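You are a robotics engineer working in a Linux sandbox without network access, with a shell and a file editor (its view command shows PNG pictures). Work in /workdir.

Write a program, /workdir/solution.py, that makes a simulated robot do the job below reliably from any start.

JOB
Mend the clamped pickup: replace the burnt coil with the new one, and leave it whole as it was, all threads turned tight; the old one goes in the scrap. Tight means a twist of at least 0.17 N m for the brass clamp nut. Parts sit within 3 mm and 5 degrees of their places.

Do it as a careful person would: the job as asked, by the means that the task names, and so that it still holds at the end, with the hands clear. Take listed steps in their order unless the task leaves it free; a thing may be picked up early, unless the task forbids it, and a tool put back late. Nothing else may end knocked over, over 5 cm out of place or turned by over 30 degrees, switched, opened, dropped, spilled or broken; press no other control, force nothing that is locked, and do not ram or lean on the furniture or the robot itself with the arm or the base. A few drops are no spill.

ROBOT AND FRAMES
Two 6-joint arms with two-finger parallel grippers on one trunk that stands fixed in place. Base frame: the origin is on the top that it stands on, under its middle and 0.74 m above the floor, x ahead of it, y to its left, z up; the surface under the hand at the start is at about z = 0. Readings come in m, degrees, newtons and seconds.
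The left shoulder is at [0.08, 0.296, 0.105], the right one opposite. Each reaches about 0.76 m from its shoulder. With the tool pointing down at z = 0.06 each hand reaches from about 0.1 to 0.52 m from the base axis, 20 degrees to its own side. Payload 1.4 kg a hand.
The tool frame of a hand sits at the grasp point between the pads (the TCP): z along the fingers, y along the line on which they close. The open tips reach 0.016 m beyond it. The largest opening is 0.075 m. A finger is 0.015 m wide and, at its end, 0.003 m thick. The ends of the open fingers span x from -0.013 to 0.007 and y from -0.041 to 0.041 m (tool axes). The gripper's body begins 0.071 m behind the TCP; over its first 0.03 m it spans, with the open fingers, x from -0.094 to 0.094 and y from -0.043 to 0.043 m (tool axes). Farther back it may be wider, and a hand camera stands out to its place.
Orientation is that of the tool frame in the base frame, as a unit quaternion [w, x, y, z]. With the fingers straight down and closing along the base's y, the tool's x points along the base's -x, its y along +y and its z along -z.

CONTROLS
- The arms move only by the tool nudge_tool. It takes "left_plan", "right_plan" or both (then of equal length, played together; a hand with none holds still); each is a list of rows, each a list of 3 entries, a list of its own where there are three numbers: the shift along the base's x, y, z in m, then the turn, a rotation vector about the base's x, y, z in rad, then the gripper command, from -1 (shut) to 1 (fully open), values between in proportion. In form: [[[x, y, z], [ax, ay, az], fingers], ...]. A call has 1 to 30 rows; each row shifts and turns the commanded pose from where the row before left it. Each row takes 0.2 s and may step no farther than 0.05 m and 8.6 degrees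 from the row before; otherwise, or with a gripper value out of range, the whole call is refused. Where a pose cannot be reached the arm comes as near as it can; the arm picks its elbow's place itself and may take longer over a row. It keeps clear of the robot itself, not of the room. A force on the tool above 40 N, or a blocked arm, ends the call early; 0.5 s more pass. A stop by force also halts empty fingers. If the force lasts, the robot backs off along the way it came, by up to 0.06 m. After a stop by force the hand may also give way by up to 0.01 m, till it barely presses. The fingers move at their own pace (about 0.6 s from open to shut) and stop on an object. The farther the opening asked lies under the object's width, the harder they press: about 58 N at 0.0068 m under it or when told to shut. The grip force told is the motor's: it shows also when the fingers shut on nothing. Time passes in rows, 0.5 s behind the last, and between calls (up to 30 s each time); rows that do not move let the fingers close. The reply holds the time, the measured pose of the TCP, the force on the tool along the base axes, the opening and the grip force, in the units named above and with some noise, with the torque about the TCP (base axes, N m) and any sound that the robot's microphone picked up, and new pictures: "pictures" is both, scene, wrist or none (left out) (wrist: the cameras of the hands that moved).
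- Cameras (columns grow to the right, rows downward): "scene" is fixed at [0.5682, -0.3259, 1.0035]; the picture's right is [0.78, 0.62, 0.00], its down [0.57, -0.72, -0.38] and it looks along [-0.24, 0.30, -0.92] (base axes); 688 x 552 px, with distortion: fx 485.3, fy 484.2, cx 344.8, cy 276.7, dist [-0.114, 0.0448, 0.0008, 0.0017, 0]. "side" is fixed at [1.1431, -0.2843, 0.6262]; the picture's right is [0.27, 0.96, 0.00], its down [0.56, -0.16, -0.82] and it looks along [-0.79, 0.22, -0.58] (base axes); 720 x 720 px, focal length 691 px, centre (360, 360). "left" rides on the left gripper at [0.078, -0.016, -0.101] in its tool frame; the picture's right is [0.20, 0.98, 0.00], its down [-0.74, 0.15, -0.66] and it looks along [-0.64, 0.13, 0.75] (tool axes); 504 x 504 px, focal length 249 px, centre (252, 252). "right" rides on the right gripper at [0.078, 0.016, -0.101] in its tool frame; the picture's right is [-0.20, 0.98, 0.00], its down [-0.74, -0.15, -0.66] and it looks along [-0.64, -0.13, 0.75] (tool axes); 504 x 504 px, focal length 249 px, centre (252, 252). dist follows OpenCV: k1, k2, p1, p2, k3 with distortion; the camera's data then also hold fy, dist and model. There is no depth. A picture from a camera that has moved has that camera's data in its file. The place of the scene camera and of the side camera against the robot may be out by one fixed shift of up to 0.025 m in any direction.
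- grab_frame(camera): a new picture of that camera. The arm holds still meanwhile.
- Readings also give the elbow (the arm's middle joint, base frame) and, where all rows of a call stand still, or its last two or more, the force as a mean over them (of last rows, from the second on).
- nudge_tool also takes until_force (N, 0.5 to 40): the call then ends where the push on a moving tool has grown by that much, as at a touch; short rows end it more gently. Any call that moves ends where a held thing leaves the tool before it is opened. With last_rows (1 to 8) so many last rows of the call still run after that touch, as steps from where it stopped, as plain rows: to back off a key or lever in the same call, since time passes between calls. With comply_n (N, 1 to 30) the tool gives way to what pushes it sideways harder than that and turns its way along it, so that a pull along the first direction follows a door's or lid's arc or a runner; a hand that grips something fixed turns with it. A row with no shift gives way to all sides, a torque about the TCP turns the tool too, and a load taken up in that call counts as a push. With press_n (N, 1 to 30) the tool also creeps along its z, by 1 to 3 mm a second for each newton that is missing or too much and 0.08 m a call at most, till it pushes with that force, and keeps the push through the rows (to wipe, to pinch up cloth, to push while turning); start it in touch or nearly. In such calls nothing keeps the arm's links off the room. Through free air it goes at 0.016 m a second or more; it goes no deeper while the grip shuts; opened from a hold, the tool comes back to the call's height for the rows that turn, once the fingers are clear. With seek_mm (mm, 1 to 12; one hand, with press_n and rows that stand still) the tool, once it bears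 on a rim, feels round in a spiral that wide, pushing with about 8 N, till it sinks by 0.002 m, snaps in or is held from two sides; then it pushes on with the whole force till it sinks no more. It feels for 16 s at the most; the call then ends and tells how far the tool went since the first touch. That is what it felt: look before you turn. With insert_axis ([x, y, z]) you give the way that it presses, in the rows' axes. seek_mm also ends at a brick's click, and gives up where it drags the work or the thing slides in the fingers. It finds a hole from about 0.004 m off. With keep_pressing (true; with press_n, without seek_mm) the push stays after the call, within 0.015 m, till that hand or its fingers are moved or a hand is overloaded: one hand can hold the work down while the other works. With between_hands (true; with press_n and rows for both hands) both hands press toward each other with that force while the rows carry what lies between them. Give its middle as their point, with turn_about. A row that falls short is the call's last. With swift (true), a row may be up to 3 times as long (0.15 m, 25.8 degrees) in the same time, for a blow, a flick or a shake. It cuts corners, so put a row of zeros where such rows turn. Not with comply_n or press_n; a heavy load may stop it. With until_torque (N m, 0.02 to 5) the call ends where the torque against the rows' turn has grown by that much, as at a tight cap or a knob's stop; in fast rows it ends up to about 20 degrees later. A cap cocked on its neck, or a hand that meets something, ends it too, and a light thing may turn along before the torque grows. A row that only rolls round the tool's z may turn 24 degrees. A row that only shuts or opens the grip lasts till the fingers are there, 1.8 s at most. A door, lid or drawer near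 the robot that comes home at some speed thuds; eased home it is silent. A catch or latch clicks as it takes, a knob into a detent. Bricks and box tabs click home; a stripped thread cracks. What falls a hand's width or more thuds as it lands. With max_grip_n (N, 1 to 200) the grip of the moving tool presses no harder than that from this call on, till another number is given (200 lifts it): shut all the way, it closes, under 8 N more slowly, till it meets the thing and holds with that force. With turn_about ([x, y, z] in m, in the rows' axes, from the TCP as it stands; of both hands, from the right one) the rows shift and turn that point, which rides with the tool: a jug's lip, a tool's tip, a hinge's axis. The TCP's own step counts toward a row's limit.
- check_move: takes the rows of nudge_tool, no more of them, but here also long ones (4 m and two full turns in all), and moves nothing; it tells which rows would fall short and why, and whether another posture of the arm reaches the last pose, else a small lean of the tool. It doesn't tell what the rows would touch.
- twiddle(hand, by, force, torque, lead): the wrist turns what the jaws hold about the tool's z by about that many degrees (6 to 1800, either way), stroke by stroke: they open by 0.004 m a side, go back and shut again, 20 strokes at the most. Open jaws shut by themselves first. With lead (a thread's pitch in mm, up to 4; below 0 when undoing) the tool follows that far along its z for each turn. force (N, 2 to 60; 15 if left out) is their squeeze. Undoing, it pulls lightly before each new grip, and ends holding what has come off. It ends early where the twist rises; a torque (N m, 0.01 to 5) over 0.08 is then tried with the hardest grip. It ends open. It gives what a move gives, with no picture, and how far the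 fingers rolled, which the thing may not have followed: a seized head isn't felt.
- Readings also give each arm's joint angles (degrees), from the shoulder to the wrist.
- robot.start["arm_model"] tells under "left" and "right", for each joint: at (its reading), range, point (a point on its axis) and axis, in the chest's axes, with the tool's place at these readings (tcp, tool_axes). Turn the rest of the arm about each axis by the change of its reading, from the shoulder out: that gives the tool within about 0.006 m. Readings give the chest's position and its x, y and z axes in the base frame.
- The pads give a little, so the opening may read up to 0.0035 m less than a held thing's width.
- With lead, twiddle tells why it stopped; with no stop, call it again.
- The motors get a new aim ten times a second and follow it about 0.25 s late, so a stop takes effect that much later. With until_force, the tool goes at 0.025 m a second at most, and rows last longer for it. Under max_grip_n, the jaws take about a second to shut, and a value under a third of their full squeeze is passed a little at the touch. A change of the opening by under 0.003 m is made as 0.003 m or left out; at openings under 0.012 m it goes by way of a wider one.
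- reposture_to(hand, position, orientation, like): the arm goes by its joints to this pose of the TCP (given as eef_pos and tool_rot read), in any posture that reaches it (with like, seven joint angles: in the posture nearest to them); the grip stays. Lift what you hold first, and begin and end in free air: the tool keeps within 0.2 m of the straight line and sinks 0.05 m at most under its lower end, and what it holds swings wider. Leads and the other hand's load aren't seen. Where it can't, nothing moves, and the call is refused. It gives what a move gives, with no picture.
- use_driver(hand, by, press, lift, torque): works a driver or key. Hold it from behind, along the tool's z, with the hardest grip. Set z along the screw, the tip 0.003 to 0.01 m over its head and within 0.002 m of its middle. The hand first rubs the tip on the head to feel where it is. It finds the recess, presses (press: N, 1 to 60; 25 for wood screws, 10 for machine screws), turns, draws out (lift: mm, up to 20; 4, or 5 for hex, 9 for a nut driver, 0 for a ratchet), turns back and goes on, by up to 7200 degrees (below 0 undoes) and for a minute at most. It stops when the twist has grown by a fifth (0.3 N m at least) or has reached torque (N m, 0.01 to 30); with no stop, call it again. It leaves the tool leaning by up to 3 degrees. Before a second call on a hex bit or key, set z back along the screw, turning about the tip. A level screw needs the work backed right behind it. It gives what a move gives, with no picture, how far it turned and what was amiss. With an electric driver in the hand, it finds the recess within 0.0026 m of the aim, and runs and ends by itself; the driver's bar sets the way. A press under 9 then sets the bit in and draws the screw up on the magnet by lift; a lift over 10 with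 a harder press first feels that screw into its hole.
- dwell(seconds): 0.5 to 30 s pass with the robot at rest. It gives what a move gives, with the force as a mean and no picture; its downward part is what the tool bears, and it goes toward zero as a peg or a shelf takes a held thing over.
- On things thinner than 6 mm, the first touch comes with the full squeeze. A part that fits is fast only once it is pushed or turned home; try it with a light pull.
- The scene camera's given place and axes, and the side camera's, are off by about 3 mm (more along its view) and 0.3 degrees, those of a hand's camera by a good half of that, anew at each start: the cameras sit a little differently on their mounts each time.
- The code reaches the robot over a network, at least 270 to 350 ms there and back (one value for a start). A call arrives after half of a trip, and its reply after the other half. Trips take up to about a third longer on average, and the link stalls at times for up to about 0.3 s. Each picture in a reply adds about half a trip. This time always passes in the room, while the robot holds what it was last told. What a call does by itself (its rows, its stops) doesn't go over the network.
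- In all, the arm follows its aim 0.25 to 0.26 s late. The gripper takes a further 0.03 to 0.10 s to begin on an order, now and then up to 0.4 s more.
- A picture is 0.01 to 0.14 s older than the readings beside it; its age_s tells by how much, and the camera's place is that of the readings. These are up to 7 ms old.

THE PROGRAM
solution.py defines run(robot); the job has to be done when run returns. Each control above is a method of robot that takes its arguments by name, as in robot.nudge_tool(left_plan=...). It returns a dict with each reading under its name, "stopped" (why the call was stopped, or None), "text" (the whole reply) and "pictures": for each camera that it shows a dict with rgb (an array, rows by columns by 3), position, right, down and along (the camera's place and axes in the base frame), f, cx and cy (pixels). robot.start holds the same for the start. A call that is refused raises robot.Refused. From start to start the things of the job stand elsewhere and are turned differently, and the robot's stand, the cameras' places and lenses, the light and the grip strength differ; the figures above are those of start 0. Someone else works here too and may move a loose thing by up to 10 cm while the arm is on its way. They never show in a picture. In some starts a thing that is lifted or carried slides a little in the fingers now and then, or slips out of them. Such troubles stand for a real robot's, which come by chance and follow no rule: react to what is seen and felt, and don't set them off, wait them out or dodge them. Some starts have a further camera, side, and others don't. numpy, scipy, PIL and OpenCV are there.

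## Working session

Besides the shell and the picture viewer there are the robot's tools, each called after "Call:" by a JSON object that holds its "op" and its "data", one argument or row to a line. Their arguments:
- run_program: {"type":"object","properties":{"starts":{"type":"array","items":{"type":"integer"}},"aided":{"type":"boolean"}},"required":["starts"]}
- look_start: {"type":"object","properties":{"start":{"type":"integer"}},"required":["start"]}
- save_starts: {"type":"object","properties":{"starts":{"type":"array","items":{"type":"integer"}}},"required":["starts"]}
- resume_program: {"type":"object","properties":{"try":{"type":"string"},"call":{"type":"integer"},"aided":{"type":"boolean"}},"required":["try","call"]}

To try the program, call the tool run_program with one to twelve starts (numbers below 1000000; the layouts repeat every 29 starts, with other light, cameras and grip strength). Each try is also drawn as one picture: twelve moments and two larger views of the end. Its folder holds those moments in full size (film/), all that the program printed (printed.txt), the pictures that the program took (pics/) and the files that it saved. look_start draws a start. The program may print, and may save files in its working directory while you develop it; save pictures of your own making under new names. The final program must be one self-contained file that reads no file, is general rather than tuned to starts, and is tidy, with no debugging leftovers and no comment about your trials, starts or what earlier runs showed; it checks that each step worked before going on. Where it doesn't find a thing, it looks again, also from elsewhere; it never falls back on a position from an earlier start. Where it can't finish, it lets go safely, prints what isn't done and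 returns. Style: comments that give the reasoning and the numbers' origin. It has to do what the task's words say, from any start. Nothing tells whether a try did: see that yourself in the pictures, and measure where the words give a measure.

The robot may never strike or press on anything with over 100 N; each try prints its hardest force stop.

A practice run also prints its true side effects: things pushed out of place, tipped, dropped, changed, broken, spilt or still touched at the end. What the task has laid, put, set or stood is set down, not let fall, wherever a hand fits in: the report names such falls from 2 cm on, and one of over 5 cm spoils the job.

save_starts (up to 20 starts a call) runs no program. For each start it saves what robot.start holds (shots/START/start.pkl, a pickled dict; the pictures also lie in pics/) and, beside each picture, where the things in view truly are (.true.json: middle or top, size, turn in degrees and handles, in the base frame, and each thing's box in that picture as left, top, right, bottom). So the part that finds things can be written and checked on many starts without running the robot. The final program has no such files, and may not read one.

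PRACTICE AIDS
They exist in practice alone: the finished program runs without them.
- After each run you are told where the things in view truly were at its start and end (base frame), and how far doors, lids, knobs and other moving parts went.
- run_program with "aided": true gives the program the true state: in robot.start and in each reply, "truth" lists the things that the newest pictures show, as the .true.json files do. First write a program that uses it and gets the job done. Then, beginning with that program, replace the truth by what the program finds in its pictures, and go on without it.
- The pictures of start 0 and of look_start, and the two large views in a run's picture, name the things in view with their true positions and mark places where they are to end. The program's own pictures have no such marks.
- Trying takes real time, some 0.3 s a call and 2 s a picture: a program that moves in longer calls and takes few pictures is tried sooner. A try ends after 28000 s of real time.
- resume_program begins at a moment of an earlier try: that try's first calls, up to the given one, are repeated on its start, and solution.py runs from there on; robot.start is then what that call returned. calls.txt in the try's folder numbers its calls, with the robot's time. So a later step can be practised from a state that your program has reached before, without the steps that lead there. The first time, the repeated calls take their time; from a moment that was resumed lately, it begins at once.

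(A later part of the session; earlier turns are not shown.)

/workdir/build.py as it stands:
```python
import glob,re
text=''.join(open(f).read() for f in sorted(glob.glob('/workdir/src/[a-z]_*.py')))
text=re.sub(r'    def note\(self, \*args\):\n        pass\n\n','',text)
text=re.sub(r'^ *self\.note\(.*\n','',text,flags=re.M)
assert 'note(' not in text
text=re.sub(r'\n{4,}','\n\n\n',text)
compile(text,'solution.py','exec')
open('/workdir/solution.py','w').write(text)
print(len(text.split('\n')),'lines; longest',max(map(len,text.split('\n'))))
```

```bash
cd /workdir && sed -n 1,430p src/f_job.py
```

```text
# ---------------------------------------------------------------- the job

TRAVEL = 0.105  # TCP height at which a held part clears the studs by 2 cm
GRIP = 40  # N for carrying and for running the nuts
PLAY = 0.022  # how much wider than a part the fingers open
PAD = np.array([-0.002, 0, TIP])  # middle of the pads' ends in the tool frame
CLEAR, SURE, LIKELY = 0.75, 0.6, 0.35  # shares of matching edges; glare can wash out half of them
NUT_GRIP = 0.0035  # height of the fingertips on a nut's side, clear of the bar
TIGHT = 0.34  # N m as read: twice what is asked, as the wrist's friction adds up to 0.1
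ELBOW_ROOM = 0.15  # nearer to the robot's mast or to an arm's base, a hand cannot turn freely
EASY_REACH = 0.33  # distance from a shoulder at which an upright hand has room to spare


def turned(pose, yaw):
    return pose @ level(yaw=yaw)


def levelled(pose):
    return level(*pose[:3, 3], yaw_of(pose))


def grip_pose(height, yaw=0.0, pitch=0.0, lean=0.0):
    """The tool's pose in a thing's frame, with the fingertips `height` over its underside."""
    axes = Rotation.from_euler("ZXY", [yaw, lean, pitch], degrees=True).as_matrix()
    return frame(UP * height, axes) @ DOWN @ frame(-PAD)


class Job:
    def __init__(self, robot):
        self.robot = robot
        self.arms = [Arm(robot, "left"), Arm(robot, "right")]
        self.cameras = [camera for camera in ("scene", "side") if camera in robot.start["pictures"]]
        self.arm = None  # the one that works at the jig
        self.jig, self.tray = Thing("jig", JIG, not_bench), Thing("scrap tray", TRAY, red_plastic)
        self.burnt = Thing("burnt coil", COIL, scorched, (0, 0, 0.025), 0.012)
        self.coil = Thing("new coil", COIL, orange, (0, 0, 0.025), 0.012)
        self.cover = Thing("cover", COVER, cream, (0, 0, 0.025), 0.013)
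        self.bar = Thing("clamp bar", BAR, blue_paint, (0, 0, 0.043), 0.023)
        self.nuts = [Thing("clamp nut", NUT, brass, (x, 0, 0.053), 0.013) for x in (-STUD_X, STUD_X)]
        self.parts = [self.burnt, self.coil, self.cover, self.bar, *self.nuts]
        self.fitted = {part: part.seat for part in self.parts if part is not self.coil}  # poses on the jig
        self.scene_shift = np.zeros(3)
        self.bench_views = []
        self.surveyed = False

    def other(self, arm):
        return self.arms[arm is self.arms[0]]

    def nearer_arm(self, thing):
        return min(self.arms, key=lambda arm: norm(arm.pivots[0, :2] - thing.pose[:2, 3]))

    # ------------------------------------------------------------ finding things

    def fixed_view(self, camera):
        picture = self.robot.grab_frame(camera=camera)["pictures"][camera]
        return View(picture, frame(self.scene_shift * (camera == "scene")) @ camera_pose(picture))

    def jig_shape(self, without=None):
        shape = list(JIG)
        if self.cover not in self.fitted:
            shape += MAGNETS + PINS
        for part, pose in self.fitted.items():
            if part is not without:
                shape += placed(part.shape, pose)
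        return shape

    def spot(self, view, thing, low=(0, -0.6), high=(0.95, 0.6)):
        """The best place for a thing in a wide view and its merit, which is about 1.8 for a clear sight."""
        found = []
        for pose, merit in patches(view, thing, low, high, 5):
            if merit > 0.3 and self.is_possible(view, thing, pose):
                shape = self.jig_shape() if thing is self.jig else thing.shape
                pose, match = locate(view, shape, pose, spread(6, 1, 0.5, 4))
                if thing is self.jig:  # glare may leave nothing of it but the outline
                    match = (match + fit(view, JIG[:1], pose, pose, spread(2, 1, 0.5, 2), reaches=(2, 1.5))[1]) / 2
                found.append((pose, merit + match))
        return max(found, key=lambda pair: pair[1], default=(None, 0))

    def taken(self, view, pose, thing):
        """Whether what shows at this pose is another part of the same shape."""
        top = moved(pose, UP * thing.height)
        width = thing.width * view.focal[0] / norm(top - view.pose[:3, 3])
        return any(norm(view.pixels(moved(other.pose, UP * other.height)) - view.pixels(top)) < 0.7 * width
                   for other in self.parts if other is not thing and other.shape is thing.shape and other.pose is not None)

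    def outlooks(self):
        """Views of the bench: the fixed cameras', then more with each arm swung to the middle."""
        yield from map(self.fixed_view, self.cameras)
        for arm in self.arms:
            self.make_way(arm)
            inward = -45 * np.sign(arm.pivots[0, 1])
            for roll in (0, 70, -70):
                goal = level(*arm.pivots[0, :2], 0.16, inward) @ level(0.28, yaw=roll) @ DOWN
                if arm.is_clear(goal):
                    arm.travel(goal, TRAVEL)
                    yield arm.look()
                    if roll == 0:
                        yield from map(self.fixed_view, self.cameras)

    def find(self, thing):
        """Search the bench. A poorer sight counts only after every outlook has been tried."""
        best = (None, 0)
        for view in self.outlooks():
            best = max(best, self.spot(view, thing), key=lambda pair: pair[1])
            if best[1] > 1.5:
                break
        if best[1] < 1.15:
            thing.astray = thing in self.parts
            raise Mishap(f"the {thing.name} is nowhere to be seen")
        thing.pose = levelled(best[0])

    def is_possible(self, view, thing, pose):
        """Rule out fits that are seen edge on, as those match any line, or that lie in or on another thing."""
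        eye = moved(inv(pose), view.pose[:3, 3])
        in_jig = thing is not self.jig and self.jig.pose is not None and self.jig.lies_under(pose, 0) and pose[2, 3] < 0.012
        return eye[2] > 0.25 * norm(eye) and tilt_of(pose) < 30 and not in_jig and not self.taken(view, pose, thing)

    def see(self, arm, view, thing, near, without=None):
        """Place a thing in a hand picture; `near` says that it was seen from close by before."""
        shape = self.jig_shape(without) if thing is self.jig else thing.shape
        others = [block for part in (arm.held, without) if part for block in placed(part.shape, part.pose)]
        if thing is not self.jig and self.jig.pose is not None:
            others += placed(self.jig_shape(), self.jig.pose)

        def sighting(guess, doubt):
            pose, match = locate(view, shape, guess, doubt, others)
            if thing is not self.jig:  # shadow takes away edges, but hardly the colour
                match += 0.25 * colour_match(view, thing, pose) - 0.05
            return pose, match * self.is_possible(view, thing, pose)

        # One picture tells depth and tilt poorly, so a calibrated arm is trusted for them.
        last = levelled(thing.pose) if tilt_of(thing.pose) < 7 else thing.pose
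        height, tilt = (2, 0.6) if arm.calibrated else (3, 3)
        if arm.calibrated and thing is self.jig:
            last[2, 3], height, tilt = 0, 0.6, 0.25
        pose, match = sighting(last, spread(2.5, height, tilt, 1.5))
        stayed = near and match > LIKELY and norm(pose[:3, 3] - last[:3, 3]) < 0.006
        if match < (SURE if stayed else CLEAR):
            floor = last[2, 3] * (last[2, 3] > 0.015 and thing in self.parts)
            guesses = [guess for guess, merit in patches(view, thing, last[:2, 3] - 0.2, last[:2, 3] + 0.2, 3, floor)
                       if merit > 0.4 and self.is_possible(view, thing, guess)]
            doubt = {self.jig: spread(12, height if arm.calibrated else 6, tilt, 5),
                     self.tray: spread(15, 12, 3, 5)}.get(thing, spread(12, 5, 8, 0.1 if thing.round else 5))
            for guess in [last] + guesses:
                if match < SURE or (match < CLEAR and norm(guess[:3, 3] - pose[:3, 3]) < 0.05):
                    other, better = sighting(turned(guess, 180 * (abs(wrapped(yaw_of(guess) - yaw_of(last))) > 90)), doubt)
                    if better > max(match + 0.1, SURE):
                        pose, match, stayed = other, better, False
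        self.note("see", thing, view, pose, match)
        if match < SURE and not stayed:
            return False
        self.relocate(thing, levelled(pose) if thing is self.tray else pose)
        return True

    def relocate(self, thing, pose):
        thing.pose = pose
        if thing is self.jig:
            for part, place in self.fitted.items():
                part.pose = pose @ place

    def see_jig(self, view, without=None):
        if not self.see(self.arm, view, self.jig, True, without):
            self.jig.pose = None
            raise Mishap("the jig is not where it was")
        if self.bar in self.fitted:  # the nuts drag the bar about, so the jig's own edges tell best where its studs are
            others = [Placed(part.shape[0], part.pose) for part in (*self.fitted, self.arm.held) if part]
            standing = level(*self.jig.pose[:2, 3], 0, yaw_of(self.jig.pose))
            pose, match = fit(view, JIG, self.jig.pose, standing, spread(2.5, 0.6, 0.25, 1.5), others)
            if match > SURE:
                self.relocate(self.jig, pose)

    def see_held(self, arm, view):
        """The pads fix a held thing sideways; along them it may have slid or tipped.

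        Edges behind it can draw a fit aside, so only a clearly better one replaces the last.
        """
        thing = arm.held
        pose = last = arm.pose @ arm.grasp
        match = max(fit(view, thing.shape, last, last, spread(0.001, 0.001, 0.001, 0.001), reaches=(2,))[1], LIKELY - 0.1)
        doubt = np.r_[0.003, 0.001, 0.003, np.radians([1.5, 3 if thing.round else 5, 1.5])]
        for widening in (1, np.array([3, 1, 2, 1, 3, 1])):
            other, better = locate(view, thing.shape, last, doubt * widening)
            if better > match + 0.1:
                pose, match = other, better
            if match > SURE:
                break
        self.note("held", thing, view, pose, match)
        thing.pose, arm.grasp = pose, inv(arm.pose) @ pose

    def see_fitted(self, view, part):
        """Measure how a part sits on the jig; returns its pose in the jig's frame, or None if it is not there."""
        self.see_jig(view, without=part)
        others = placed(self.jig_shape(without=part)[len(JIG):], self.jig.pose)
        doubt = spread(0.4, 2.5, 0.4, 0.1) if part.round else spread(1.5, 2.5, 1.5, 1.5)
        pose, match = locate(view, part.shape, part.pose, doubt, others)
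        self.note("fitted", part, view, pose, match)
        if match < LIKELY:
            return None
        place = inv(self.jig.pose) @ pose
        # A nut is free only along its stud; the other parts lie flat and have some play sideways.
        self.fitted[part] = (level(*part.seat[:2, 3], np.clip(place[2, 3] - part.seat[2, 3], 0, THREAD_LENGTH) + part.seat[2, 3])
                             if part.round else level(*place[:2, 3], part.seat[2, 3], yaw_of(place)))
        return place

    def note(self, *args):
        pass

    # ------------------------------------------------------------ choosing poses and places

    def headroom(self, points, without):
        """Height of points over the bench and over all that lies on it."""
        blocks = placed(self.jig_shape(without), self.jig.pose) if self.jig.pose is not None else []
        for thing in (self.tray, *self.parts):
            if thing.pose is not None and thing is not without and thing not in self.fitted:
                blocks += placed(thing.shape[:1], thing.pose)
        return np.min([points[..., 2]] + [block.headroom(points) for block in blocks], axis=0)

    def choose(self, arm, goals, costs, check=True):
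        """Index of the cheapest tool pose that the arm can come down on, or None.

        A wrist rolled far round and an arm stretched far out add to the cost.
        """
        goals = np.array(goals)
        angles, reached = arm.solve(goals)
        costs = costs + (angles[:, 5] / 120) ** 4 + (np.maximum(0, 45 - angles[:, 2]) / 8) ** 2
        costs[~reached] = np.inf
        for _ in range(20):
            index = costs.argmin()
            if costs[index] == np.inf:
                break
            above = arm.drawn_in([lifted(goals[index], max(0, TRAVEL - goals[index][2, 3]))])
            if arm.solve(above, 0)[1].all() and (not check or arm.is_clear(*above, goals[index])):
                return index
            # Poses within 3 cm and 25 degrees of a blocked one are likely to be blocked too.
            change = inv(goals[index]) @ goals
            costs += 3 * ((norm(change[:, :3, 3], axis=1) < 0.03) & (norm(rotation_vector(change), axis=1) < 0.44))
            costs[index] = np.inf
        return None

    def best_grip(self, arm, thing, check=True):
        """The tool's pose in the thing's frame for taking it, or None; far things need a slanted hand."""
        options = grid(np.arange(0, 360, 30 if thing.round else 180), steps(40, 10), steps(12, 6)).reshape(-1, 3)
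        gap = 0.003 if thing in self.fitted else 0.002
        grips = [grip_pose(gap + 0.01 * np.sin(np.radians(abs(pitch))) + 0.025 * np.sin(np.radians(abs(lean))), yaw, pitch, lean)
                 for yaw, pitch, lean in options]
        goals = [thing.pose @ grip for grip in grips]
        points = hand_points(thing.width + PLAY)
        room = self.headroom(np.array([moved(goal, points[points[:, 2] < 0.01]) for goal in goals]), thing).min(axis=1)
        costs = [abs(pitch) / 20 + abs(lean) / 4 + 500 * max(0, 0.006 - spare) for (_, pitch, lean), spare in zip(options, room)]
        if thing.grip is not None:  # the grip it came off with puts it back the same way round
            costs = costs + np.array([norm(rotation_vector(inv(thing.grip) @ grip)) for grip in grips]) / 3
        index = self.choose(arm, goals, costs, check=check)
        return None if index is None else grips[index]

    def free_places(self, thing, near, yaw):
        """Level poses on bare mat or bare board with room for the fingers, nearest first."""
        cell = 0.005
        points = grid(np.arange(0, 0.65, cell), np.arange(-0.6, 0.6, cell), 0)[:, :, 0]
        fresh = self.fixed_view("scene")
        views = self.bench_views + [fresh]
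        votes = [np.nansum([view.share(colour, points + UP * height) for view in views], axis=0)
                 for colour, height in ((mat, 0), (board, BOARD_TOP))]
        surfaces = [(votes[0] > 0) & (votes[1] == 0), (votes[1] > 0) & (votes[0] == 0)]
        # What is neither and wider than any thing of the job may be tall: the leaflet, an arm's base.
        wide = cv2.getStructuringElement(cv2.MORPH_ELLIPSE, (23, 23))
        tall = cv2.morphologyEx(np.uint8(votes[0] + votes[1] == 0), cv2.MORPH_OPEN, wide)
        away = cv2.distanceTransform(1 - tall, cv2.DIST_L2, 5) * cell > 0.1
        for column in (np.zeros(2), *(arm.pivots[0, :2] for arm in self.arms)):
            away &= norm(points[..., :2] - column, axis=2) > ELBOW_ROOM
        used = np.zeros(points.shape[:2], bool)
        for colour in (orange, red_plastic):
            used |= cv2.erode(np.uint8(fresh.share(colour, points + UP * 0.015) == 1), np.ones((3, 3))) > 0
        for other in (self.jig, self.tray, *self.parts):
            if other is not thing and other.pose is not None:
                margin = 0.02 if other is self.jig else 0.008
                local = abs(moved(inv(other.pose), points))
                used |= (local[..., 0] < other.length / 2 + margin) & (local[..., 1] < other.width / 2 + margin)
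        places = []
        for surface, height in zip(surfaces, (0, BOARD_TOP)):
            solid = cv2.morphologyEx(np.uint8(surface), cv2.MORPH_CLOSE, np.ones((2, 2)))
            room = cv2.distanceTransform(solid * ~used, cv2.DIST_L2, 5) * cell
            for turn in steps(0 if thing.round else 90, 22.5):
                heading = level(yaw=yaw + turn)[:2, 0]
                fits = away & (room > thing.width / 2 + 0.022)
                for share in (-1, -0.5, 0.5, 1):
                    offset = np.rint(share * heading * (thing.length - thing.width) / 2 / cell).astype(int)
                    fits &= np.roll(room, offset, axis=(0, 1)) > thing.width / 2 + 0.015
                for x, y, _ in points[::3, ::3][fits[::3, ::3]]:
                    places.append((np.hypot(x - near[0], y - near[1]) + abs(turn) / 2000, x, y, height, yaw + turn))
        self.note("map", surfaces, away, used)
        return [level(*place[1:]) for place in sorted(places)]

    # ------------------------------------------------------------ taking and setting down

    def make_way(self, arm):
        """Send the other arm back to where it stood at the start, which is known to be clear."""
        other = self.other(arm)
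        if other.held:
            self.park(other, other)
        self.send_home(other)

    def send_home(self, arm):
        if abs(arm.angles - arm.home).max() > 5:
            arm.travel(arm.forward(arm.home[None] + arm.offsets)[0][0], TRAVEL + 0.02)

    def take(self, arm, thing):
        self.make_way(arm)
        arm.opening = thing.width + PLAY
        on_jig, near = thing in self.fitted, False
        for _ in range(6):
            grip = self.best_grip(arm, thing, check=not near)
            if grip is None:
                raise Mishap(f"the {arm.side} hand cannot get at the {thing.name}")
            thing.grip, goal = grip, thing.pose @ grip
            near = near and norm(rotation_vector(inv(arm.pose) @ goal)) < 0.6
            room = self.headroom(moved(goal, hand_points(arm.opening)), thing).min()
            if near:
                arm.settle(lifted(goal, max(thing.height, -room) + 0.006), 0.002)
            else:
                arm.travel(*arm.drawn_in([lifted(goal, 0.05 - min(room, 0))]), TRAVEL)
            view, before = arm.look(), thing.pose
            if on_jig:
                self.see_jig(view)
            elif not self.see(arm, view, thing, near):
                thing.pose = None
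                raise Mishap(f"the {thing.name} is not where it was")
            change = untwist(inv(before) @ thing.pose)
            if near and norm(change[:3]) < 0.006:
                break
            near = norm(change[:3]) < 0.035 and abs(change[5]) < 0.3
        else:
            raise Mishap(f"the {thing.name} does not hold still in the pictures")
        arm.settle(thing.pose @ grip, 0.0012)
        width = arm.shut(GRIP)
        if abs(width + 0.001 - thing.width) > 0.004:
            thing.astray = not on_jig
            raise Mishap(f"the fingers missed the {thing.name}")
        arm.held, arm.grasp = thing, inv(grip)
        self.lift(arm)

    def lift(self, arm):
        """Draw the held thing straight up, slowly for as long as it is on the pins or studs."""
        thing, start = arm.held, arm.pose
        place = self.fitted.pop(thing, None)
        stuck = arm.move(lifted(start, thing.entry + 0.004), stride=0.005, bound=True)
        view = arm.look()
        self.see_held(arm, view)
        if place is not None:
            standing = self.jig.pose
            if stuck or not self.see(arm, view, self.jig, near=True) or tilt_of(self.jig.pose) > 2:
                arm.move(start, stride=0.005)  # the jig may have come along: set it back
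                arm.open(thing.width + PLAY)
                self.jig.pose, self.fitted[thing] = standing, place
                raise Mishap(f"the {thing.name} did not come off")

    def touch_down(self, arm, goal, snag=0.0, force=6):
        """Lower the tool onto `goal`, or till it bears there or `snag` over it.

        The joints' friction can feign a touch, so a stop anywhere else is passed with more force.
        """
        for more in (0, 3, 6):
            arm.move(lifted(goal, -0.003), stride=0.003, until_force=force + more)
            left = arm.pose[2, 3] - goal[2, 3]
            if left < 0.003 or abs(left - snag) < 0.002:
                break

    def let_go(self, arm, rise=0.04):
        thing = arm.held
        thing.pose = arm.pose @ arm.grasp
        arm.open(thing.width + PLAY)
        arm.move(lifted(arm.pose @ level(z=-rise / 2), rise / 2), stride=0.015)

    def park(self, arm, taker):
        """Set the held thing down close by, and if it can be, where the `taker` reaches it with an upright hand."""
        thing, shoulder = arm.held, taker.pivots[0, :2]
        away = (arm.pose @ arm.grasp)[:2, 3] - shoulder
        places = self.free_places(thing, shoulder + away * min(1, EASY_REACH / norm(away)), yaw_of(thing.pose))[:1800]
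        if thing.round:
            places = [turned(place, yaw) for place in places[:300] for yaw in (0, -60, 60)]
        index = None
        if places:
            handy = [taker.solve([place @ grip_pose(0.002, yaw) for place in places], 12)[1] for yaw in (0, 180)]
            costs = np.arange(len(places)) / 100 + 100 * ~(handy[0] | handy[1])
            index = self.choose(arm, [place @ inv(arm.grasp) for place in places], costs)
        if index is None:
            raise Mishap(f"there is no room for the {thing.name}")
        arm.travel(lifted(places[index], 0.025) @ inv(arm.grasp), TRAVEL)
        self.see_held(arm, arm.look())
        self.touch_down(arm, places[index] @ inv(arm.grasp))
        self.let_go(arm)
        if not self.see(arm, arm.look(), thing, near=True):
            thing.pose = None

    def gets_at(self, arm, thing):
        if self.best_grip(arm, thing, check=False) is None:
            return False
        self.make_way(arm)
        return self.best_grip(arm, thing) is not None

    def fetch(self, arm, thing):
        """Get a loose thing into a nearly upright hand. One that lies far off is first brought nearer."""
        for _ in range(4):
            if thing.pose is None:
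                self.find(thing)
            # The other arm helps only where the thing lies nearer to it and cannot be taken upright.
            grip = self.best_grip(arm, thing, check=False)
            first = arm if grip is not None and tilt_of(grip) > 165 else self.nearer_arm(thing)
            helper = next((one for one in (first, self.other(first)) if self.gets_at(one, thing)), None)
            if helper is None:
                break
            self.take(helper, thing)
            if helper is arm and tilt_of(arm.grasp) > 165:
                return
            self.park(helper, arm)
        thing.pose = None
        raise Mishap(f"the {thing.name} is out of reach")

    # ------------------------------------------------------------ the jig

    def overlook(self):
        """A picture of the whole jig from the working hand."""
        goals = [self.jig.pose @ grip_pose(0.11, yaw) for yaw in range(0, 360, 30)]
        index = self.choose(self.arm, goals, np.zeros(len(goals)))
        if index is None:
            raise Mishap("the jig is out of reach")
        self.make_way(self.arm)
        self.arm.travel(goals[index], TRAVEL)
        return self.arm.look()

    def survey(self):
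```

```bash
cd /workdir && sed -n 431,840p src/f_job.py
```

```text
        """Find the jig, and learn the nearer arm's errors from pictures of it in the poses it will work in."""
        if self.surveyed:
            return
        if self.jig.pose is None:
            self.find(self.jig)
        from_afar = self.jig.pose
        arm = self.arm = self.nearer_arm(self.jig)
        arm.calibrated = False
        for near in (False, True):
            view = self.overlook()
            if not self.see(arm, view, self.jig, near):
                self.jig.pose = None
                raise Mishap("the jig is not where it seemed to be")
            sightings = [(arm.read_pose, arm.angles, inv(arm.pose) @ self.jig.pose)]
            self.jig.pose = arm.calibrate(sightings)
        pictures = [(view, sightings[0])]
        for nut in self.nuts:
            low, high = self.roll_range(nut)
            for yaw in (low, (low + high) / 2, high):
                arm.travel(self.over_nut(nut, yaw, 0.022), 0.09)
                view = arm.look()
                if self.see(arm, view, self.jig, near=False):
                    sightings.append((arm.read_pose, arm.angles, inv(arm.pose) @ self.jig.pose))
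                    pictures.append((view, sightings[-1]))
                    self.jig.pose = arm.calibrate(sightings)
        if len(sightings) < 4:
            raise Mishap("the jig shows too poorly")
        self.surveyed = arm.calibrated = True
        for view, (read_pose, angles, _) in pictures:
            view.pose = arm.corrected(read_pose, angles, arm.offsets) @ arm.mount
        self.bench_views = [view for view, _ in pictures]
        self.relocate(self.jig, self.jig.pose)
        shift = self.jig.pose[:3, 3] - from_afar[:3, 3]
        if norm(shift) < 0.035:
            self.scene_shift += shift

    def over_nut(self, nut, yaw, rise):
        """The tool's pose for holding a nut that is `rise` over its seat, with the tips 3.5 mm up its side."""
        return frame(moved(self.jig.pose, nut.seat[:3, 3])) @ grip_pose(rise + NUT_GRIP, yaw)

    def roll_range(self, nut):
        """The widest run of tool headings over a nut that the arm's joints, base and mast allow."""
        arm = self.arm
        away = moved(self.jig.pose, nut.seat[:3, 3]) - arm.pivots[0]
        yaws = np.degrees(np.arctan2(away[1], away[0])) + steps(110, 10)
        good = arm.solve([self.over_nut(nut, yaw, 0) for yaw in yaws], 10)[1]
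        if good.any() and not arm.is_clear(*(self.over_nut(nut, yaw, 0) for yaw in yaws[good])):
            blocked = [reached and not arm.is_clear(self.over_nut(nut, yaw, 0)) for yaw, reached in zip(yaws, good)]
            good &= np.convolve(blocked, np.ones(3), "same") == 0  # stay a step off where it is blocked
        runs = [run for run in np.split(np.arange(len(yaws)), np.flatnonzero(np.diff(good)) + 1) if good[run[0]]]
        run = max(runs, key=len, default=[])
        if len(run) < 4:
            raise Mishap("there is no room to turn a nut")
        return yaws[run[0]], yaws[run[-1]]

    def rise_of(self, nut):
        return self.fitted[nut][2, 3] - nut.seat[2, 3]

    def sweep(self, nut, start, end, lead=0.0, step=8.0, **options):
        """Roll about the nut's axis, following its thread if `lead` is given; returns whether it was cut short."""
        yaws = np.linspace(start, end, 2 + int(abs(end - start) / step))
        rise = self.rise_of(nut)
        return self.arm.move(*(self.over_nut(nut, yaw, rise + lead * (yaw - start) / 360) for yaw in yaws[1:]), **options)

    def straddle(self, nut, end):
        """Bring the open fingers down beside a nut at one end of the roll range, which is returned."""
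        arm = self.arm
        self.make_way(arm)
        arm.opening = nut.width + PLAY
        for _ in range(4):
            before, yaws = self.jig.pose, self.roll_range(nut)
            arm.travel(self.over_nut(nut, yaws[end], 0.025), 0.09)
            self.see_fitted(arm.look(), nut)
            if abs(moved(self.jig.pose, nut.seat[:3, 3]) - moved(before, nut.seat[:3, 3])).max() < 0.008:
                arm.settle(self.over_nut(nut, yaws[end], self.rise_of(nut)), 0.002)
                return yaws
        raise Mishap("the jig does not hold still in the pictures")

    def grip_nut(self, nut, yaw, force):
        self.arm.settle(self.over_nut(nut, yaw, self.rise_of(nut)), 0.001)
        if abs(self.arm.shut(force) - 0.023) > 0.003:  # 22.3 mm over its flats, 24 mm over its corners
            raise Mishap("the fingers missed the nut")

    def unscrew(self, nut):
        """Turn a nut left till it is free, and hold it.

        The turns are counted, with one to spare. Pictures give its rise only to within about
        2 mm, but they tell if the fingers have been slipping.
        """
        to_go = max(THREAD_LENGTH - self.rise_of(nut), 0.5 * PITCH) + PITCH
        low, high = self.straddle(nut, 0)
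        for _ in range(50):
            self.see_fitted(self.arm.look(), nut)
            to_go = max(to_go, THREAD_LENGTH - self.rise_of(nut) - 2.5 * PITCH)
            self.grip_nut(nut, low, GRIP if self.rise_of(nut) > PITCH else FULL_GRIP)
            if to_go <= 0:
                self.arm.held, self.arm.grasp = nut, inv(grip_pose(NUT_GRIP))
                return
            to_go -= PITCH * (high - low) / 360
            if self.sweep(nut, low, high, PITCH * (to_go > PITCH), bound=True):
                raise Mishap("the nut does not turn")
            self.arm.open(nut.width + PLAY)
            if self.sweep(nut, high, low):
                raise Mishap("the hand was stopped over the nut")
        raise Mishap("the nut does not come off")

    def run_down(self, nut):
        """Turn a nut right till it is about a turn short of the bar; pressed at one end alone, the bar would tip."""
        low, high = self.straddle(nut, 1)
        to_go, jams = self.rise_of(nut) - PITCH, 0
        for _ in range(50):
            self.see_fitted(self.arm.look(), nut)
            # The thread may catch late, and then the picture knows better than the count.
            to_go = max(to_go, self.rise_of(nut) - 1.7 * PITCH)
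            self.note("say", "rise", self.rise_of(nut) * 1000, to_go * 1000)
            if to_go < 0.2 * PITCH:
                return
            end = max(low, high - 360 * to_go / PITCH)
            self.grip_nut(nut, high, GRIP)
            if self.sweep(nut, high, end, PITCH, bound=True, until_torque=0.2):
                end, jams = self.heading(low), jams + 1
                if self.rise_of(nut) < 3 * PITCH:
                    to_go = 0
            to_go -= PITCH * (high - end) / 360
            self.arm.open(nut.width + PLAY)
            if self.sweep(nut, end, high):
                raise Mishap("the hand was stopped over the nut")
            if jams > 4:
                break
        self.take_off(nut)  # a nut that binds is started afresh, not forced
        raise Mishap("the nut does not run down its thread")

    def heading(self, low):
        return low + (yaw_of(self.arm.pose @ DOWN) - low + 45) % 360 - 45

    def draw_up(self, nut):
        """Give a nut up to a third of a turn; returns whether it got tight."""
        low, high = self.straddle(nut, 1)
        low = max(low, high - 112)
        self.note("say", "rise", self.rise_of(nut) * 1000)
        self.grip_nut(nut, high, FULL_GRIP)
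        tight = False
        # The robot's stop on torque lets go of the twist, so the rest is wound up step by step and read.
        if self.sweep(nut, high, low, PITCH, 4, bound=True, until_torque=0.15):
            for yaw in np.arange(self.heading(low), low, -3):
                self.sweep(nut, yaw, yaw - 3, bound=True)
                tight = self.arm.reading("wrist_torque")[2] > TIGHT - 0.05 and self.twist() > TIGHT
                if tight:
                    break
        self.arm.open(nut.width + PLAY)
        self.arm.move(lifted(self.arm.pose, 0.025))
        return tight

    def tighten(self):
        """Draw the nuts up in turn, till one after the other has been found tight."""
        found_tight = 0
        for visit in range(50):
            found_tight = found_tight + 1 if self.draw_up(self.nuts[visit % 2]) else 0
            if found_tight == 3:
                break
        if found_tight < 3 or max(map(self.rise_of, self.nuts)) > 4 * PITCH:
            raise Mishap("the nuts are not tight on the bar")

    def twist(self):
        """The torque against a right-hand turn, as the mean of a few noisy readings."""
        torques = []
        for _ in range(3):
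            self.arm.play([self.arm.row()])
            torques.append(self.arm.reading("wrist_torque")[2])
        return np.mean(torques)

    def take_off(self, part):
        if part not in self.fitted:  # it was dropped, and has only to be out of the way
            if part.pose is None:
                self.find(part)
            if not self.jig.lies_under(part.pose, 0.02):
                return
            self.fetch(self.arm, part)
        elif part.round:
            self.unscrew(part)
            self.lift(self.arm)
        else:
            self.take(self.arm, part)
        self.park(self.arm, self.arm)

    def line_up(self, part, seat, height, within):
        """Hold the part `height` over its seat, judged by pictures that show both it and the jig."""
        arm = self.arm
        for _ in range(6):
            arm.settle(self.jig.pose @ lifted(seat, height) @ inv(arm.grasp), within / 2)
            error = self.misplacement(part, seat)
            if np.hypot(*error[:2]) + abs(error[5]) * (part.length - part.width) / 2 < within:
                break

    def misplacement(self, part, seat):
        view = self.arm.look()
        self.see_held(self.arm, view)
        self.see_jig(view)
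        error = untwist(inv(self.jig.pose @ seat) @ part.pose)
        self.note("error", error)
        return error

    def bring_over(self, part):
        """Carry the held part over its place on the jig, and return that place."""
        arm = self.arm
        yaws = range(0, 360, 15) if part.round else (0, 180)
        seats = [turned(lifted(part.seat, THREAD_LENGTH * part.round), yaw) for yaw in yaws]
        for _ in range(4):
            goals = [self.jig.pose @ lifted(seat, STUD_TOP + 0.012 - seat[2, 3]) @ inv(arm.grasp) for seat in seats]
            if part.round:  # with the jig lying across the picture, all of it shows
                costs = [abs((inv(self.jig.pose) @ goal)[0, 0]) for goal in goals]
            else:
                costs = np.multiply(yaws, part is not self.coil)
            index = self.choose(arm, goals, costs)
            if index is None:
                raise Mishap(f"the {part.name} cannot be held over the jig")
            arm.travel(goals[index], TRAVEL)
            if norm(self.misplacement(part, seats[index])[:2]) < 0.01:
                return seats[index]
        raise Mishap("the jig does not hold still in the pictures")

    def slip_on(self, part, seat):
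        """Lower the held part onto its seat. After a miss, aim a little to each side in turn."""
        arm = self.arm
        entry = part.entry - THREAD_LENGTH * part.round
        aims = 0.0008 * np.array([(0, 0), (0, 0), (1, 0), (-1, 0), (0, 1), (0, -1), (2, 0), (-2, 0), (0, 0)])
        for misses, aim in enumerate(aims):
            self.line_up(part, seat @ level(*aim), entry + 0.0045, 0.001 if part is self.cover else 0.0006)
            height = (inv(self.jig.pose @ seat) @ part.pose)[2, 3]
            self.touch_down(arm, lifted(arm.pose, -height), entry, 6 + misses / 2)
            height = self.misplacement(part, seat)[2]
            if height < 0.003:
                return
            arm.move(lifted(arm.pose, entry + 0.0045 - height), stride=0.005)
        raise Mishap(f"the {part.name} does not go on")

    def sits(self, part):
        """Whether a picture shows the part on its seat; a nut may be anywhere on its thread."""
        place = self.see_fitted(self.arm.look(), part)
        if place is None:
            return False
        x, y, z = place[:3, 3] - part.seat[:3, 3]
        askew = 0 if part.round else max(abs(wrapped(yaw_of(place), 180)), tilt_of(place))
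        return np.hypot(x, y) < 0.0027 and z < 0.0027 + THREAD_LENGTH * part.round and askew < 4

    def put_on(self, part):
        if part not in self.fitted:
            self.fetch(self.arm, part)
            seat = self.bring_over(part)
            self.slip_on(part, seat)
            self.let_go(self.arm, 0.02)
            self.fitted[part] = seat
            if not self.sits(part):
                part.astray = True
                raise Mishap(f"the {part.name} does not sit right")
        if part.round:
            self.run_down(part)

    # ------------------------------------------------------------ the scrap tray

    def into_tray(self, arm, tray):
        """The tool pose that holds the burnt coil lowest in a tray at that pose.

        A far tray is reached only with the hand slanted outward, over the near rim.
        """
        away = tray[:2, 3] - arm.pivots[0, :2]
        bearing = np.degrees(np.arctan2(away[1], away[0])) - yaw_of(tray)
        hand, inside = hand_points(self.burnt.width + PLAY), TRAY[0].size / 2 - 0.003
        shifts = grid(steps(0.05, 0.006), steps(0.03, 0.006), 0).reshape(-1, 1, 3)
        goals, costs = [], []
        for slant, roll in grid(np.arange(0, 81, 10), steps(120, 15)).reshape(-1, 2):
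            tool = frame(axes=Rotation.from_euler("ZYZ", [bearing, -slant, roll], degrees=True).as_matrix()) @ DOWN
            tool = frame(-(tool @ arm.grasp)[:3, 3]) @ tool
            coil, points = moved(tool @ arm.grasp, self.burnt.corners()) + shifts, moved(tool, hand) + shifts
            spare = (inside - abs(coil[..., :2])).min(axis=(1, 2))
            beneath = np.where((inside - abs(points[..., :2])).min(axis=2) > 0.008, TRAY_FLOOR, TRAY_RIM + 0.003)
            heights = np.maximum(TRAY_FLOOR - coil[..., 2].min(), (beneath - points[..., 2]).max(axis=1))
            for index in np.flatnonzero(spare > 0.003):
                goals.append(tray @ frame(shifts[index, 0] + UP * heights[index]) @ tool)
                costs.append(heights[index] / 0.01 + slant / 40 + 0.015 / spare[index])
        index = self.choose(arm, goals, np.array(costs))
        if index is None:
            self.tray.pose = None
            raise Mishap("the scrap tray is out of reach")
        return goals[index]

    def scrap(self):
        """Lay the burnt coil in the tray, and see that it is there."""
        coil, tray = self.burnt, self.tray
        if tray.pose is None:
            self.find(tray)
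        if coil.pose is None:
            self.find(coil)
        if tray.lies_under(coil.pose, -coil.width / 2):
            return
        arm = self.nearer_arm(tray)
        self.fetch(arm, coil)
        for look in range(5):
            # The fixed cameras may put the tray beyond reach, so the first look is from 4 cm nearer.
            away = np.r_[tray.pose[:2, 3] - arm.pivots[0, :2], 0]
            before = tray.pose if look else frame(-0.04 * away / norm(away)) @ tray.pose
            goal = self.into_tray(arm, before)
            arm.travel(*arm.drawn_in([lifted(goal, 0.04 if look else 0.07)]), TRAVEL)
            view = arm.look()
            self.see_held(arm, view)
            if not self.see(arm, view, tray, near=look > 0):
                tray.pose = None
                raise Mishap("the scrap tray is not where it was")
            if look and norm(tray.pose[:3, 3] - before[:3, 3]) < 0.008:
                break
        goal = tray.pose @ inv(before) @ goal
        above, goal = arm.drawn_in([lifted(goal, 0.025), goal])
        arm.settle(above, 0.002)
        self.touch_down(arm, goal, force=9)  # friction shows more in a long arm
        self.let_go(arm, 0.07)
        view = arm.look()
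        self.see(arm, view, tray, near=True)
        floor = moved(tray.pose, grid(steps(0.066, 0.003), steps(0.046, 0.003), 0.012).reshape(-1, 3))
        area = np.nansum(view.share(scorched, floor)) * 0.003 ** 2
        self.note("say", "area", area / (coil.length * coil.width))
        if area < 0.3 * coil.length * coil.width:
            coil.pose = None
            raise Mishap("the burnt coil is not in the scrap tray")

    # ------------------------------------------------------------ the whole job

    def clear_hands(self):
        """Let go of what is not being carried, and rise straight up."""
        for arm in self.arms:
            if not arm.held and arm.opening == 0:
                arm.open(max(arm.reading("gripper_width"), NUT[0].size[0]) + PLAY)
            pose = arm.pose
            if pose[2, 3] < TRAVEL - 0.01:
                arm.move(*arm.drawn_in([lifted(pose, TRAVEL - pose[2, 3])]), stride=0.01)

    def trace(self, part):
        """Look on and around the jig for a part that went astray. Even on its seat it counts as loose."""
        self.fitted.pop(part, None)
        part.pose = None
        view = self.overlook()
        self.see_jig(view)
        top = max([part.seat[2, 3]] + [other.seat[2, 3] + other.height for other in self.fitted if not other.round])
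        for place in (lifted(part.seat, THREAD_LENGTH * part.round), level(z=top + 0.005), level()):
            part.pose = self.jig.pose @ place
            if self.see(self.arm, view, part, near=False):
                break
        else:
            part.pose = None
        part.astray = False

    def recover(self):
        """After a mishap: get the hands free and empty, and make sure of the jig and of what was dropped."""
        self.clear_hands()
        if self.jig.pose is None:
            self.surveyed = False
            self.find(self.jig)
        for arm in self.arms:
            if arm.held:
                self.park(arm, arm)
        self.survey()
        for part in self.parts:
            if part.astray:
                self.trace(part)

    def attempt(self, step, *parts):
        for tries_left in range(5, -1, -1):
            try:
                if tries_left < 5:
                    self.recover()
                return step(*parts)
            except (Mishap, self.robot.Refused) as mishap:
                self.note("say", "MISHAP", mishap)
                if not tries_left:
                    raise
                print(f"Trying again: {mishap}.")

    def steps(self):
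        return [("finding the jig", self.survey),
                *((f"taking off the {part.name}", self.take_off, part) for part in (*self.nuts, self.bar, self.cover, self.burnt)),
                *((f"fitting the {part.name}", self.put_on, part) for part in (self.coil, self.cover, self.bar, *self.nuts)),
                ("tightening the nuts", self.tighten), ("scrapping the burnt coil", self.scrap)]

    def withdraw(self):
        """Empty the hands gently and take them back to where they started."""
        for arm in self.arms:
            with suppress(Mishap, self.robot.Refused):
                self.clear_hands()
                if arm.held:
                    self.park(arm, arm)
            with suppress(Mishap, self.robot.Refused):
                if arm.held:  # there is no better place for it than straight below
                    self.touch_down(arm, lifted(arm.pose, -(arm.pose @ arm.grasp)[2, 3]))
                    self.let_go(arm)
                self.send_home(arm)


def run(robot):
    job = Job(robot)
    steps = job.steps()
    try:
        while steps:
            job.attempt(*steps[0][1:])
            steps.pop(0)
        print("The pickup is mended, and the burnt coil is in the scrap.")
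    except Exception as trouble:  # whatever it was, the hands must not stay where they are
        print(f"Stopped: {trouble}. Not done: {', '.join(step[0] for step in steps)}.")
    job.withdraw()
```

```bash
cd /workdir && cat dev2.py stub_full.py stub_inject.py stub_resume.py resume.json ed.py lg.sh rep.py mont.py; cat solution.py | head -30
```

```text
"""Development wrapper: logs, overlay pictures and state for resuming."""
import sys,glob,types,pickle,time,os
sys.path.insert(0,'/workdir')
core=types.ModuleType('core');sys.modules['core']=core
for f in sorted(glob.glob('/workdir/src/[a-z]_*.py')): exec(compile(open(f).read(),f,'exec'),core.__dict__)
from core import *
del run
np.set_printoptions(precision=1,suppress=True,linewidth=200)
def vec(M): return np.r_[M[:3,3]*1000,np.degrees(rotation_vector(M))]
LOG=None
def log(*a):
    global LOG
    if LOG is None: LOG=open('log.txt','w',buffering=1)
    print(*a,file=LOG)
class Spy:
    def __init__(s,robot,n=0): s.r=robot;s.start=robot.start;s.n=n;s.truth=[];s.k=0
    def __getattr__(s,name):
        if name=='Refused': return s.r.Refused
        def f(**k):
            r=getattr(s.r,name)(**k);s.n+=1;s.truth=r.get('truth',s.truth);fr=sys._getframe(1);who=[]
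            while fr and len(who)<4:
                if fr.f_code.co_name not in('play','move'): who.append(fr.f_code.co_name)
                fr=fr.f_back
            h=k.get('hand') or ('left' if 'left_plan' in k else 'right')
            if h+'_eef_pos' in r:
                extra=[x for x in r['text'].split('\n') if not x.startswith(('left_','right_','time_s','chest','left joints','right joints'))]
                log(f"[{s.n}] {'<'.join(who[:3])} t={r['time_s']} {h[0]} p={np.array(r[h+'_eef_pos'])*1000} F={r[h+'_contact_force']} M={r[h+'_wrist_torque']} w={r[h+'_gripper_width']} j7={r[h+'_joint angles'][6]} el={r[h+'_joint angles'][3]}",*extra)
            elif name=='check_move' and 'short' in r['text']: log(f'[{s.n}] check',r['text'][:300])
            return r
        return f
def overlay(view,shape,M,z=2):
    im=cv2.resize(view.image.astype(np.uint8)[...,::-1],None,fx=z,fy=z,interpolation=cv2.INTER_CUBIC)
    P,_=outline_of(shape,M,view.pose[:3,3]);P=moved(M,P);ok=view.clear[view.cells(P)]>0
    for a in (view.pixels(P[ok])+.5)*z-.5: cv2.circle(im,tuple(np.round(a*16).astype(int).tolist()),14,(0,0,255),-1,cv2.LINE_AA,4)
    return im[:760]
def note(job,kind,*a):
    spy=job.robot;os.makedirs('dbg',exist_ok=True)
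    if kind=='error': log('      error',np.r_[a[0][:3]*1000,np.degrees(a[0][3:])])
    elif kind=='map':
        (m,b),away,used=a;im=np.zeros(m.shape+(3,),np.uint8);im[m]=(0,160,0);im[b]=(80,40,160);im[~away]//=2;im[used]=255
        cv2.imwrite(f'dbg/{spy.n:04d}_map.png',cv2.resize(im[::-1,::-1],None,fx=3,fy=3,interpolation=cv2.INTER_NEAREST))
    elif kind=='say': log('     ',*a)
    else:
        thing,view,pose,match=a
        log(f'   [{spy.n}] {kind} {thing.name} {match:.2f} at {pose[:3,3]*1000} yaw {yaw_of(pose):.1f} tilt {tilt_of(pose):.1f}'+(f' rel {vec(inv(job.jig.pose)@pose)}' if kind=='fitted' else ''))
        cv2.imwrite(f'dbg/{spy.n:04d}_{kind}_{thing.name.replace(" ","")}.jpg',overlay(view,job.jig_shape() if thing is job.jig else thing.shape,pose),[1,88])
Job.note=note
View.__getstate__=lambda s:{k:(v.astype(np.uint8) if k=='image' else v) for k,v in s.__dict__.items() if k not in('edge_maps','colours')}
def _set(s,d): s.__dict__.update(d);s.image=s.image.astype(np.float32)
View.__setstate__=_set
def save(job,tag=''):
    spy=job.robot;job.robot=None
    for a in job.arms:a.robot=None
    pickle.dump(job,open(f'state_{spy.n}.pkl','wb'));log(f'=== state {spy.n} {tag}');job.robot=spy
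    for a in job.arms:a.robot=spy
def load(robot,run,n):
    job=pickle.load(open(f'/workdir/runs/{run}/state_{n}.pkl','rb'));spy=job.robot=Spy(robot,n)
    for a in job.arms:a.robot=spy;a.limits[0,2]=LEAST_BEND
    job.__dict__.setdefault('cameras',['scene'])
    return job
def tell(job,*names):
    for t in job.robot.truth:
        if any(n in t['name'] for n in names): log('      truth',t['name'],t.get('centre'),t['yaw'],t.get('tilt'),t.get('size'))
def full(robot,job=None,first=0,last=99):
    job=job or Job(Spy(robot))
    try:
        for k,(name,step,*parts) in enumerate(job.steps()):
            if first<=k<=last: job.step=k;job.attempt(step,*parts);tell(job,'jig',*[p.name.split()[-1] for p in parts]);save(job,f'{k} {name}')
        print('done')
    except Exception as e:
        import traceback;log(traceback.format_exc());print('FAILED',name,repr(e))
    job.withdraw()
def inject(seed,p=0.4):
    """Practice only: let held parts fall at random moments."""
    rng=np.random.default_rng(seed);play=Arm.play;done=set()
    def f(arm,rows,**o):
        who=sys._getframe(2).f_code.co_name;job=f.job;key=(getattr(job,'step',0),)
        if arm.held and who=='travel' and key not in done and rng.random()<p:
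            done.add(key);k=int(rng.integers(1,len(rows)+1));play(arm,rows[:k],**o);log(f'DROP {arm.held.name} from',(arm.pose@arm.grasp)[:3,3]*1000)
            arm.opening=arm.held.width+0.008;play(arm,[arm.row()]*3);arm.opening=0;name=arm.held.name.split()[-1]
            try: return play(arm,[arm.row()]*4)
            finally: arm.robot.grab_frame(camera='scene');tell(job,name,'jig')
        return play(arm,rows,**o)
    Arm.play=f;return f
import sys;sys.path.insert(0,'/workdir')
from dev2 import *
def run(robot): full(robot)
import sys;sys.path.insert(0,'/workdir')
from dev2 import *
def run(robot):
    job=Job(Spy(robot));inject(int(os.getcwd().split('start')[-1]),0.8).job=job
    full(robot,job)
import sys;sys.path.insert(0,'/workdir')
from dev2 import *
import json
def run(robot):
    s=os.getcwd().split('start')[-1];run,n,first,*last=json.load(open('/workdir/resume.json'))[s]
    full(robot,load(robot,run,n),first,*last)
{"59":["022_start59",865,12],"60":["022_start60",786,12],"62":["022_start62",748,12],"65":["022_start65",526,11]}
class Ed:
    def __init__(s,p): s.p=p; s.s=open(p).read()
    def rep(s,a,b,n=1):
        assert s.s.count(a)==n,(s.s.count(a),a)
        s.s=s.s.replace(a,b)
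    def between(s,start,end,new):
        assert s.s.count(start)==1,(s.s.count(start),start)
        i=s.s.index(start); j=s.s.index(end,i+1) if end else len(s.s)
        s.s=s.s[:i]+new+s.s[j:]
    def __enter__(s): return s
    def __exit__(s,t,v,tb):
        if t is None: open(s.p,'w').write(s.s)
#!/bin/bash
# lg.sh run from to [pattern]
awk -v a=$2 -v b=$3 '{ if (match($0,/\[[0-9]+\]/)) n=substr($0,RSTART+1,RLENGTH-2)+0; if (n>=a && n<=b) print }' runs/$1/log.txt | grep -E "${4:-.}" | sed -E -e 's/ t=[0-9.]+//' -e 's/ M=\[[^]]*\]//' -e 's/<attempt//; s/<run//' -e 's/stopped in row ([0-9]+) \([a-z ]*\): (the )?(.{14}).*/STOP\1 \3/' -e 's/  +/ /g' | cut -c1-${W:-140}
"""Offline replay of recorded hand pictures."""
from dev2 import *
import json,re
import dev2
class R:
    Refused=Exception
    start=None
def picture(f):
    p=json.load(open(f[:-4]+'.json'));p['rgb']=cv2.imread(f)[...,::-1];return p
def pics(run):
    """call number -> picture file"""
    calls=[int(l.split()[0]) for l in open(f'runs/{run}/calls.txt') if 'grab_frame' in l]
    fs=sorted(glob.glob(f'runs/{run}/pics/*.png'),key=lambda f:int(f.split('/')[-1].split('_')[0]))
    fs=[f for f in fs if int(f.split('/')[-1].split('_')[0])>0]
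    assert len(fs)==len(calls),(len(fs),len(calls))
    return dict(zip(calls,fs))
def states(run):
    return {int(l.split()[3]):int(l.split()[2]) for l in open(f'runs/{run}/log.txt') if l.startswith('=== state')}
def widths(run):
    w={};last={}
    for l in open(f'runs/{run}/log.txt'):
        m=re.match(r'\[(\d+)\] \S+ t=\S+ (.) .* w=([0-9.]+)',l)
        if m: w[int(m[1])]=float(m[3])
    return w
S0=pickle.load(open('/workdir/shots/0/start.pkl','rb'))
def mount0(side):
    r=R();r.start=S0;return Arm(r,side).mount
M0={s:mount0(s) for s in('left','right')}
def view_of(arm,f,width):
    p=picture(f);read=camera_pose(p)@inv(M0[arm.side]);o=arm.offsets;arm.offsets=np.zeros(6);l=arm.limits.copy();arm.limits[0,2]=16
    a=arm.solve([read],-3)[0][0];arm.offsets=o;arm.limits=l;full=np.zeros(7);full[arm.moving]=a
    arm.reply={f'{arm.side}_eef_pos':read[:3,3],f'{arm.side}_tool_rot':np.roll(Rotation.from_matrix(read[:3,:3]).as_quat(),1),f'{arm.side}_joint angles':full,f'{arm.side}_gripper_width':width}
    class G:
        def grab_frame(s,camera): return {'pictures':{camera:p}}
    arm.robot=G();return arm.look()
Job.note=lambda *a:None
import sys,cv2,numpy as np
def mont(files,out,cols=3,w=None,labels=None):
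    ims=[]
    for i,f in enumerate(files):
        im=cv2.imread(f) if isinstance(f,str) else f.copy()
        if w: im=cv2.resize(im,(w,int(im.shape[0]*w/im.shape[1])),interpolation=cv2.INTER_AREA if w<im.shape[1] else cv2.INTER_CUBIC)
        if labels: cv2.putText(im,str(labels[i]),(5,18),0,0.6,(0,255,255),2)
        ims.append(im)
    H=max(i.shape[0] for i in ims);W=max(i.shape[1] for i in ims)
    rows=(len(ims)+cols-1)//cols
    M=np.zeros((rows*H,cols*W,3),np.uint8)
    for k,i in enumerate(ims): M[k//cols*H:k//cols*H+i.shape[0],k%cols*W:k%cols*W+i.shape[1]]=i
    cv2.imwrite(out,M)
if __name__=='__main__':
    mont(sys.argv[4:],sys.argv[1],int(sys.argv[2]),int(sys.argv[3]),[f.split('/')[-1] for f in sys.argv[4:]])
import sys;sys.path.insert(0,'/workdir')
from dev2 import *
import re
def run(robot):
    n=[int(l.split()[2]) for l in open('/workdir/runs/022_start64/log.txt') if l.startswith('=== state')][5]
    job=load(robot,'022_start64',n);arm=job.arm
    for part in (job.bar,job.cover,job.burnt):
        job.robot.grab_frame(camera='scene');tell(job,part.name.split()[-1])
        grip=job.best_grip(arm,part);goal=part.pose@lifted(grip,part.height-0.002)
        arm.shut(GRIP);arm.travel(lifted(goal,0.02),TRAVEL);job.see(arm,arm.look(),part,True);goal=part.pose@lifted(grip,part.height-0.002)
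        arm.settle(lifted(goal,0.008));job.touch_down(arm,goal,force=4)
        away=part.pose[:3,1]*np.sign(part.pose[:3,1]@(part.pose[:3,3]-job.jig.pose[:3,3]))
        start=arm.pose
        arm.move(lifted(start,-0.001),frame(0.03*away)@lifted(start,-0.001),stride=0.004)
        arm.move(lifted(arm.pose,0.05));job.robot.grab_frame(camera='scene');tell(job,part.name.split()[-1])
```

```bash
cd /workdir && python3 build.py && cp solution.py sol_029.py && cat t11.py && ls runs | tr '\n' ' ' && cat tv.py
```

```text
1538 lines; longest 131
from rep import *
def face(thing,pose,inset=0.003):
    b=thing.shape[0];P=grid(steps(b.size[0]/2-inset,0.003),steps(b.size[1]/2-inset,0.003),b.top).reshape(-1,3)
    return moved(pose,P[b.hides(np.array([0,0,1.]),P-UP*0.004,-inset+0.0005)])
D={}
runs=[r for r in sorted(os.listdir('runs')) if r[:3] in('016','017','022') and os.path.exists(f'runs/{r}/log.txt') and r not in('016_start0','016_start28')]
for run in runs:
    st=states(run)
    if 10 not in st: continue
    P=pics(run);W=widths(run);job=load(R(),run,st[10]);names={p.name:p for p in job.parts}
    for l in open(f'runs/{run}/log.txt'):
        m=re.match(r'\s+\[(\d+)\] (see|fitted) (.*) ([0-9.]+) at \[(.*?)\] yaw (\S+) tilt (\S+)',l)
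        if not m: continue
        n=int(m[1]);name=m[3]
        if n not in P or float(m[4])<0.5: continue
        arm=job.arms['right' in P[n]];pose=level(*np.array(m[5].split(),float)/1000,float(m[6]))
        step=1+max([k for k in st if st[k]<n],default=-1)
        if name=='jig' and step in(5,6,7) :
            v=view_of(arm,P[n],W[max(k for k in W if k<n)])
            if W[max(k for k in W if k<n)]<0.04: continue
            pts=face(job.coil,pose@job.coil.seat);key='seat%d'%step
        elif name in names and not(name=='clamp nut' and m[2]=='fitted'):
            v=view_of(arm,P[n],W[max(k for k in W if k<n)]);pts=face(names[name],pose);key=name
        else: continue
        c=v.cells(pts);ok=v.clear[c]>0
        if ok.sum()>10: D.setdefault(key,[]).append((run,n,np.array([a[c][ok] for a in v.colours])))
    # bare magnets: picture at the end of lining up the coil is covered, so use the survey of the jig from step 6 or 5
pickle.dump(D,open('faces.pkl','wb'))
tests={'burnt coil':scorched,'new coil':orange,'cover':cream,'clamp bar':blue_paint,'clamp nut':brass}
for k,L in D.items():
    print(k,len(L),'median rbl pct',np.percentile([np.median(x[2],axis=1) for x in L],[0,5,50,95,100],axis=0).T.round(2).tolist())
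    for t,f in tests.items():
        if t==k or k.startswith('seat') or True:
            s=np.array([f(*x[2]).mean() for x in L])
            if t==k or s.max()>0.2: print('    ',t,(np.percentile(s,[0,2,10,50,90,100])*100).round().astype(int).tolist(),[L[i][:2] for i in np.argsort(s)[:3]] if t==k else '')
003_start2 004_start2 005_start2 006_start2 007_start15 007_start17 007_start2 007_start25 008_start2 009_start2 010_start2 011_start0 011_start17 011_start2 011_start28 012_start17 012_start2 013_start17 014_start17 015_start0 015_start17 015_start2 015_start5 016_start0 016_start1 016_start28 016_start5 017_start0 017_start21 017_start28 017_start8 018_start12 018_start25 018_start3 018_start7 019_start46 019_start58 020_start58 021_start58 022_start59 022_start60 022_start62 022_start64 022_start65 022_start69 022_start73 022_start87 023_start59 024_start60 025_start65 026_start59 027_start60 028_start64 import re,sys
for run in sys.argv[1:]:
    print(run);out=''
    for l in open(f'runs/{run}/log.txt'):
        if 'draw_up' not in l: continue
        m=re.search(r'M=\[[^,]*,[^,]*, ([-0-9.]+)\] w=([0-9.]+) j7=([-0-9.]+)',l)
        if not m: continue
        z=round(float(m[1])*100);w=float(m[2])*1000
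        if '] shut' in l: out+=f'\n w{w:.1f}:';j0=float(m[3])
        elif '] sweep' in l: out+=f' STOP@{abs(float(m[3])-j0):.0f}' if 'stopped' in l else f' {z}'
        elif '] twist' in l: out+=f'.{z}' if len(sys.argv)<3 else '.'
        elif '] open' in l: out+=f' /{abs(float(m[3])-j0):.0f}'
    print(re.sub(r'\n (w[0-9.]+: -?\d+ /\d+)(?=\n)',r' [\1]',out))
```

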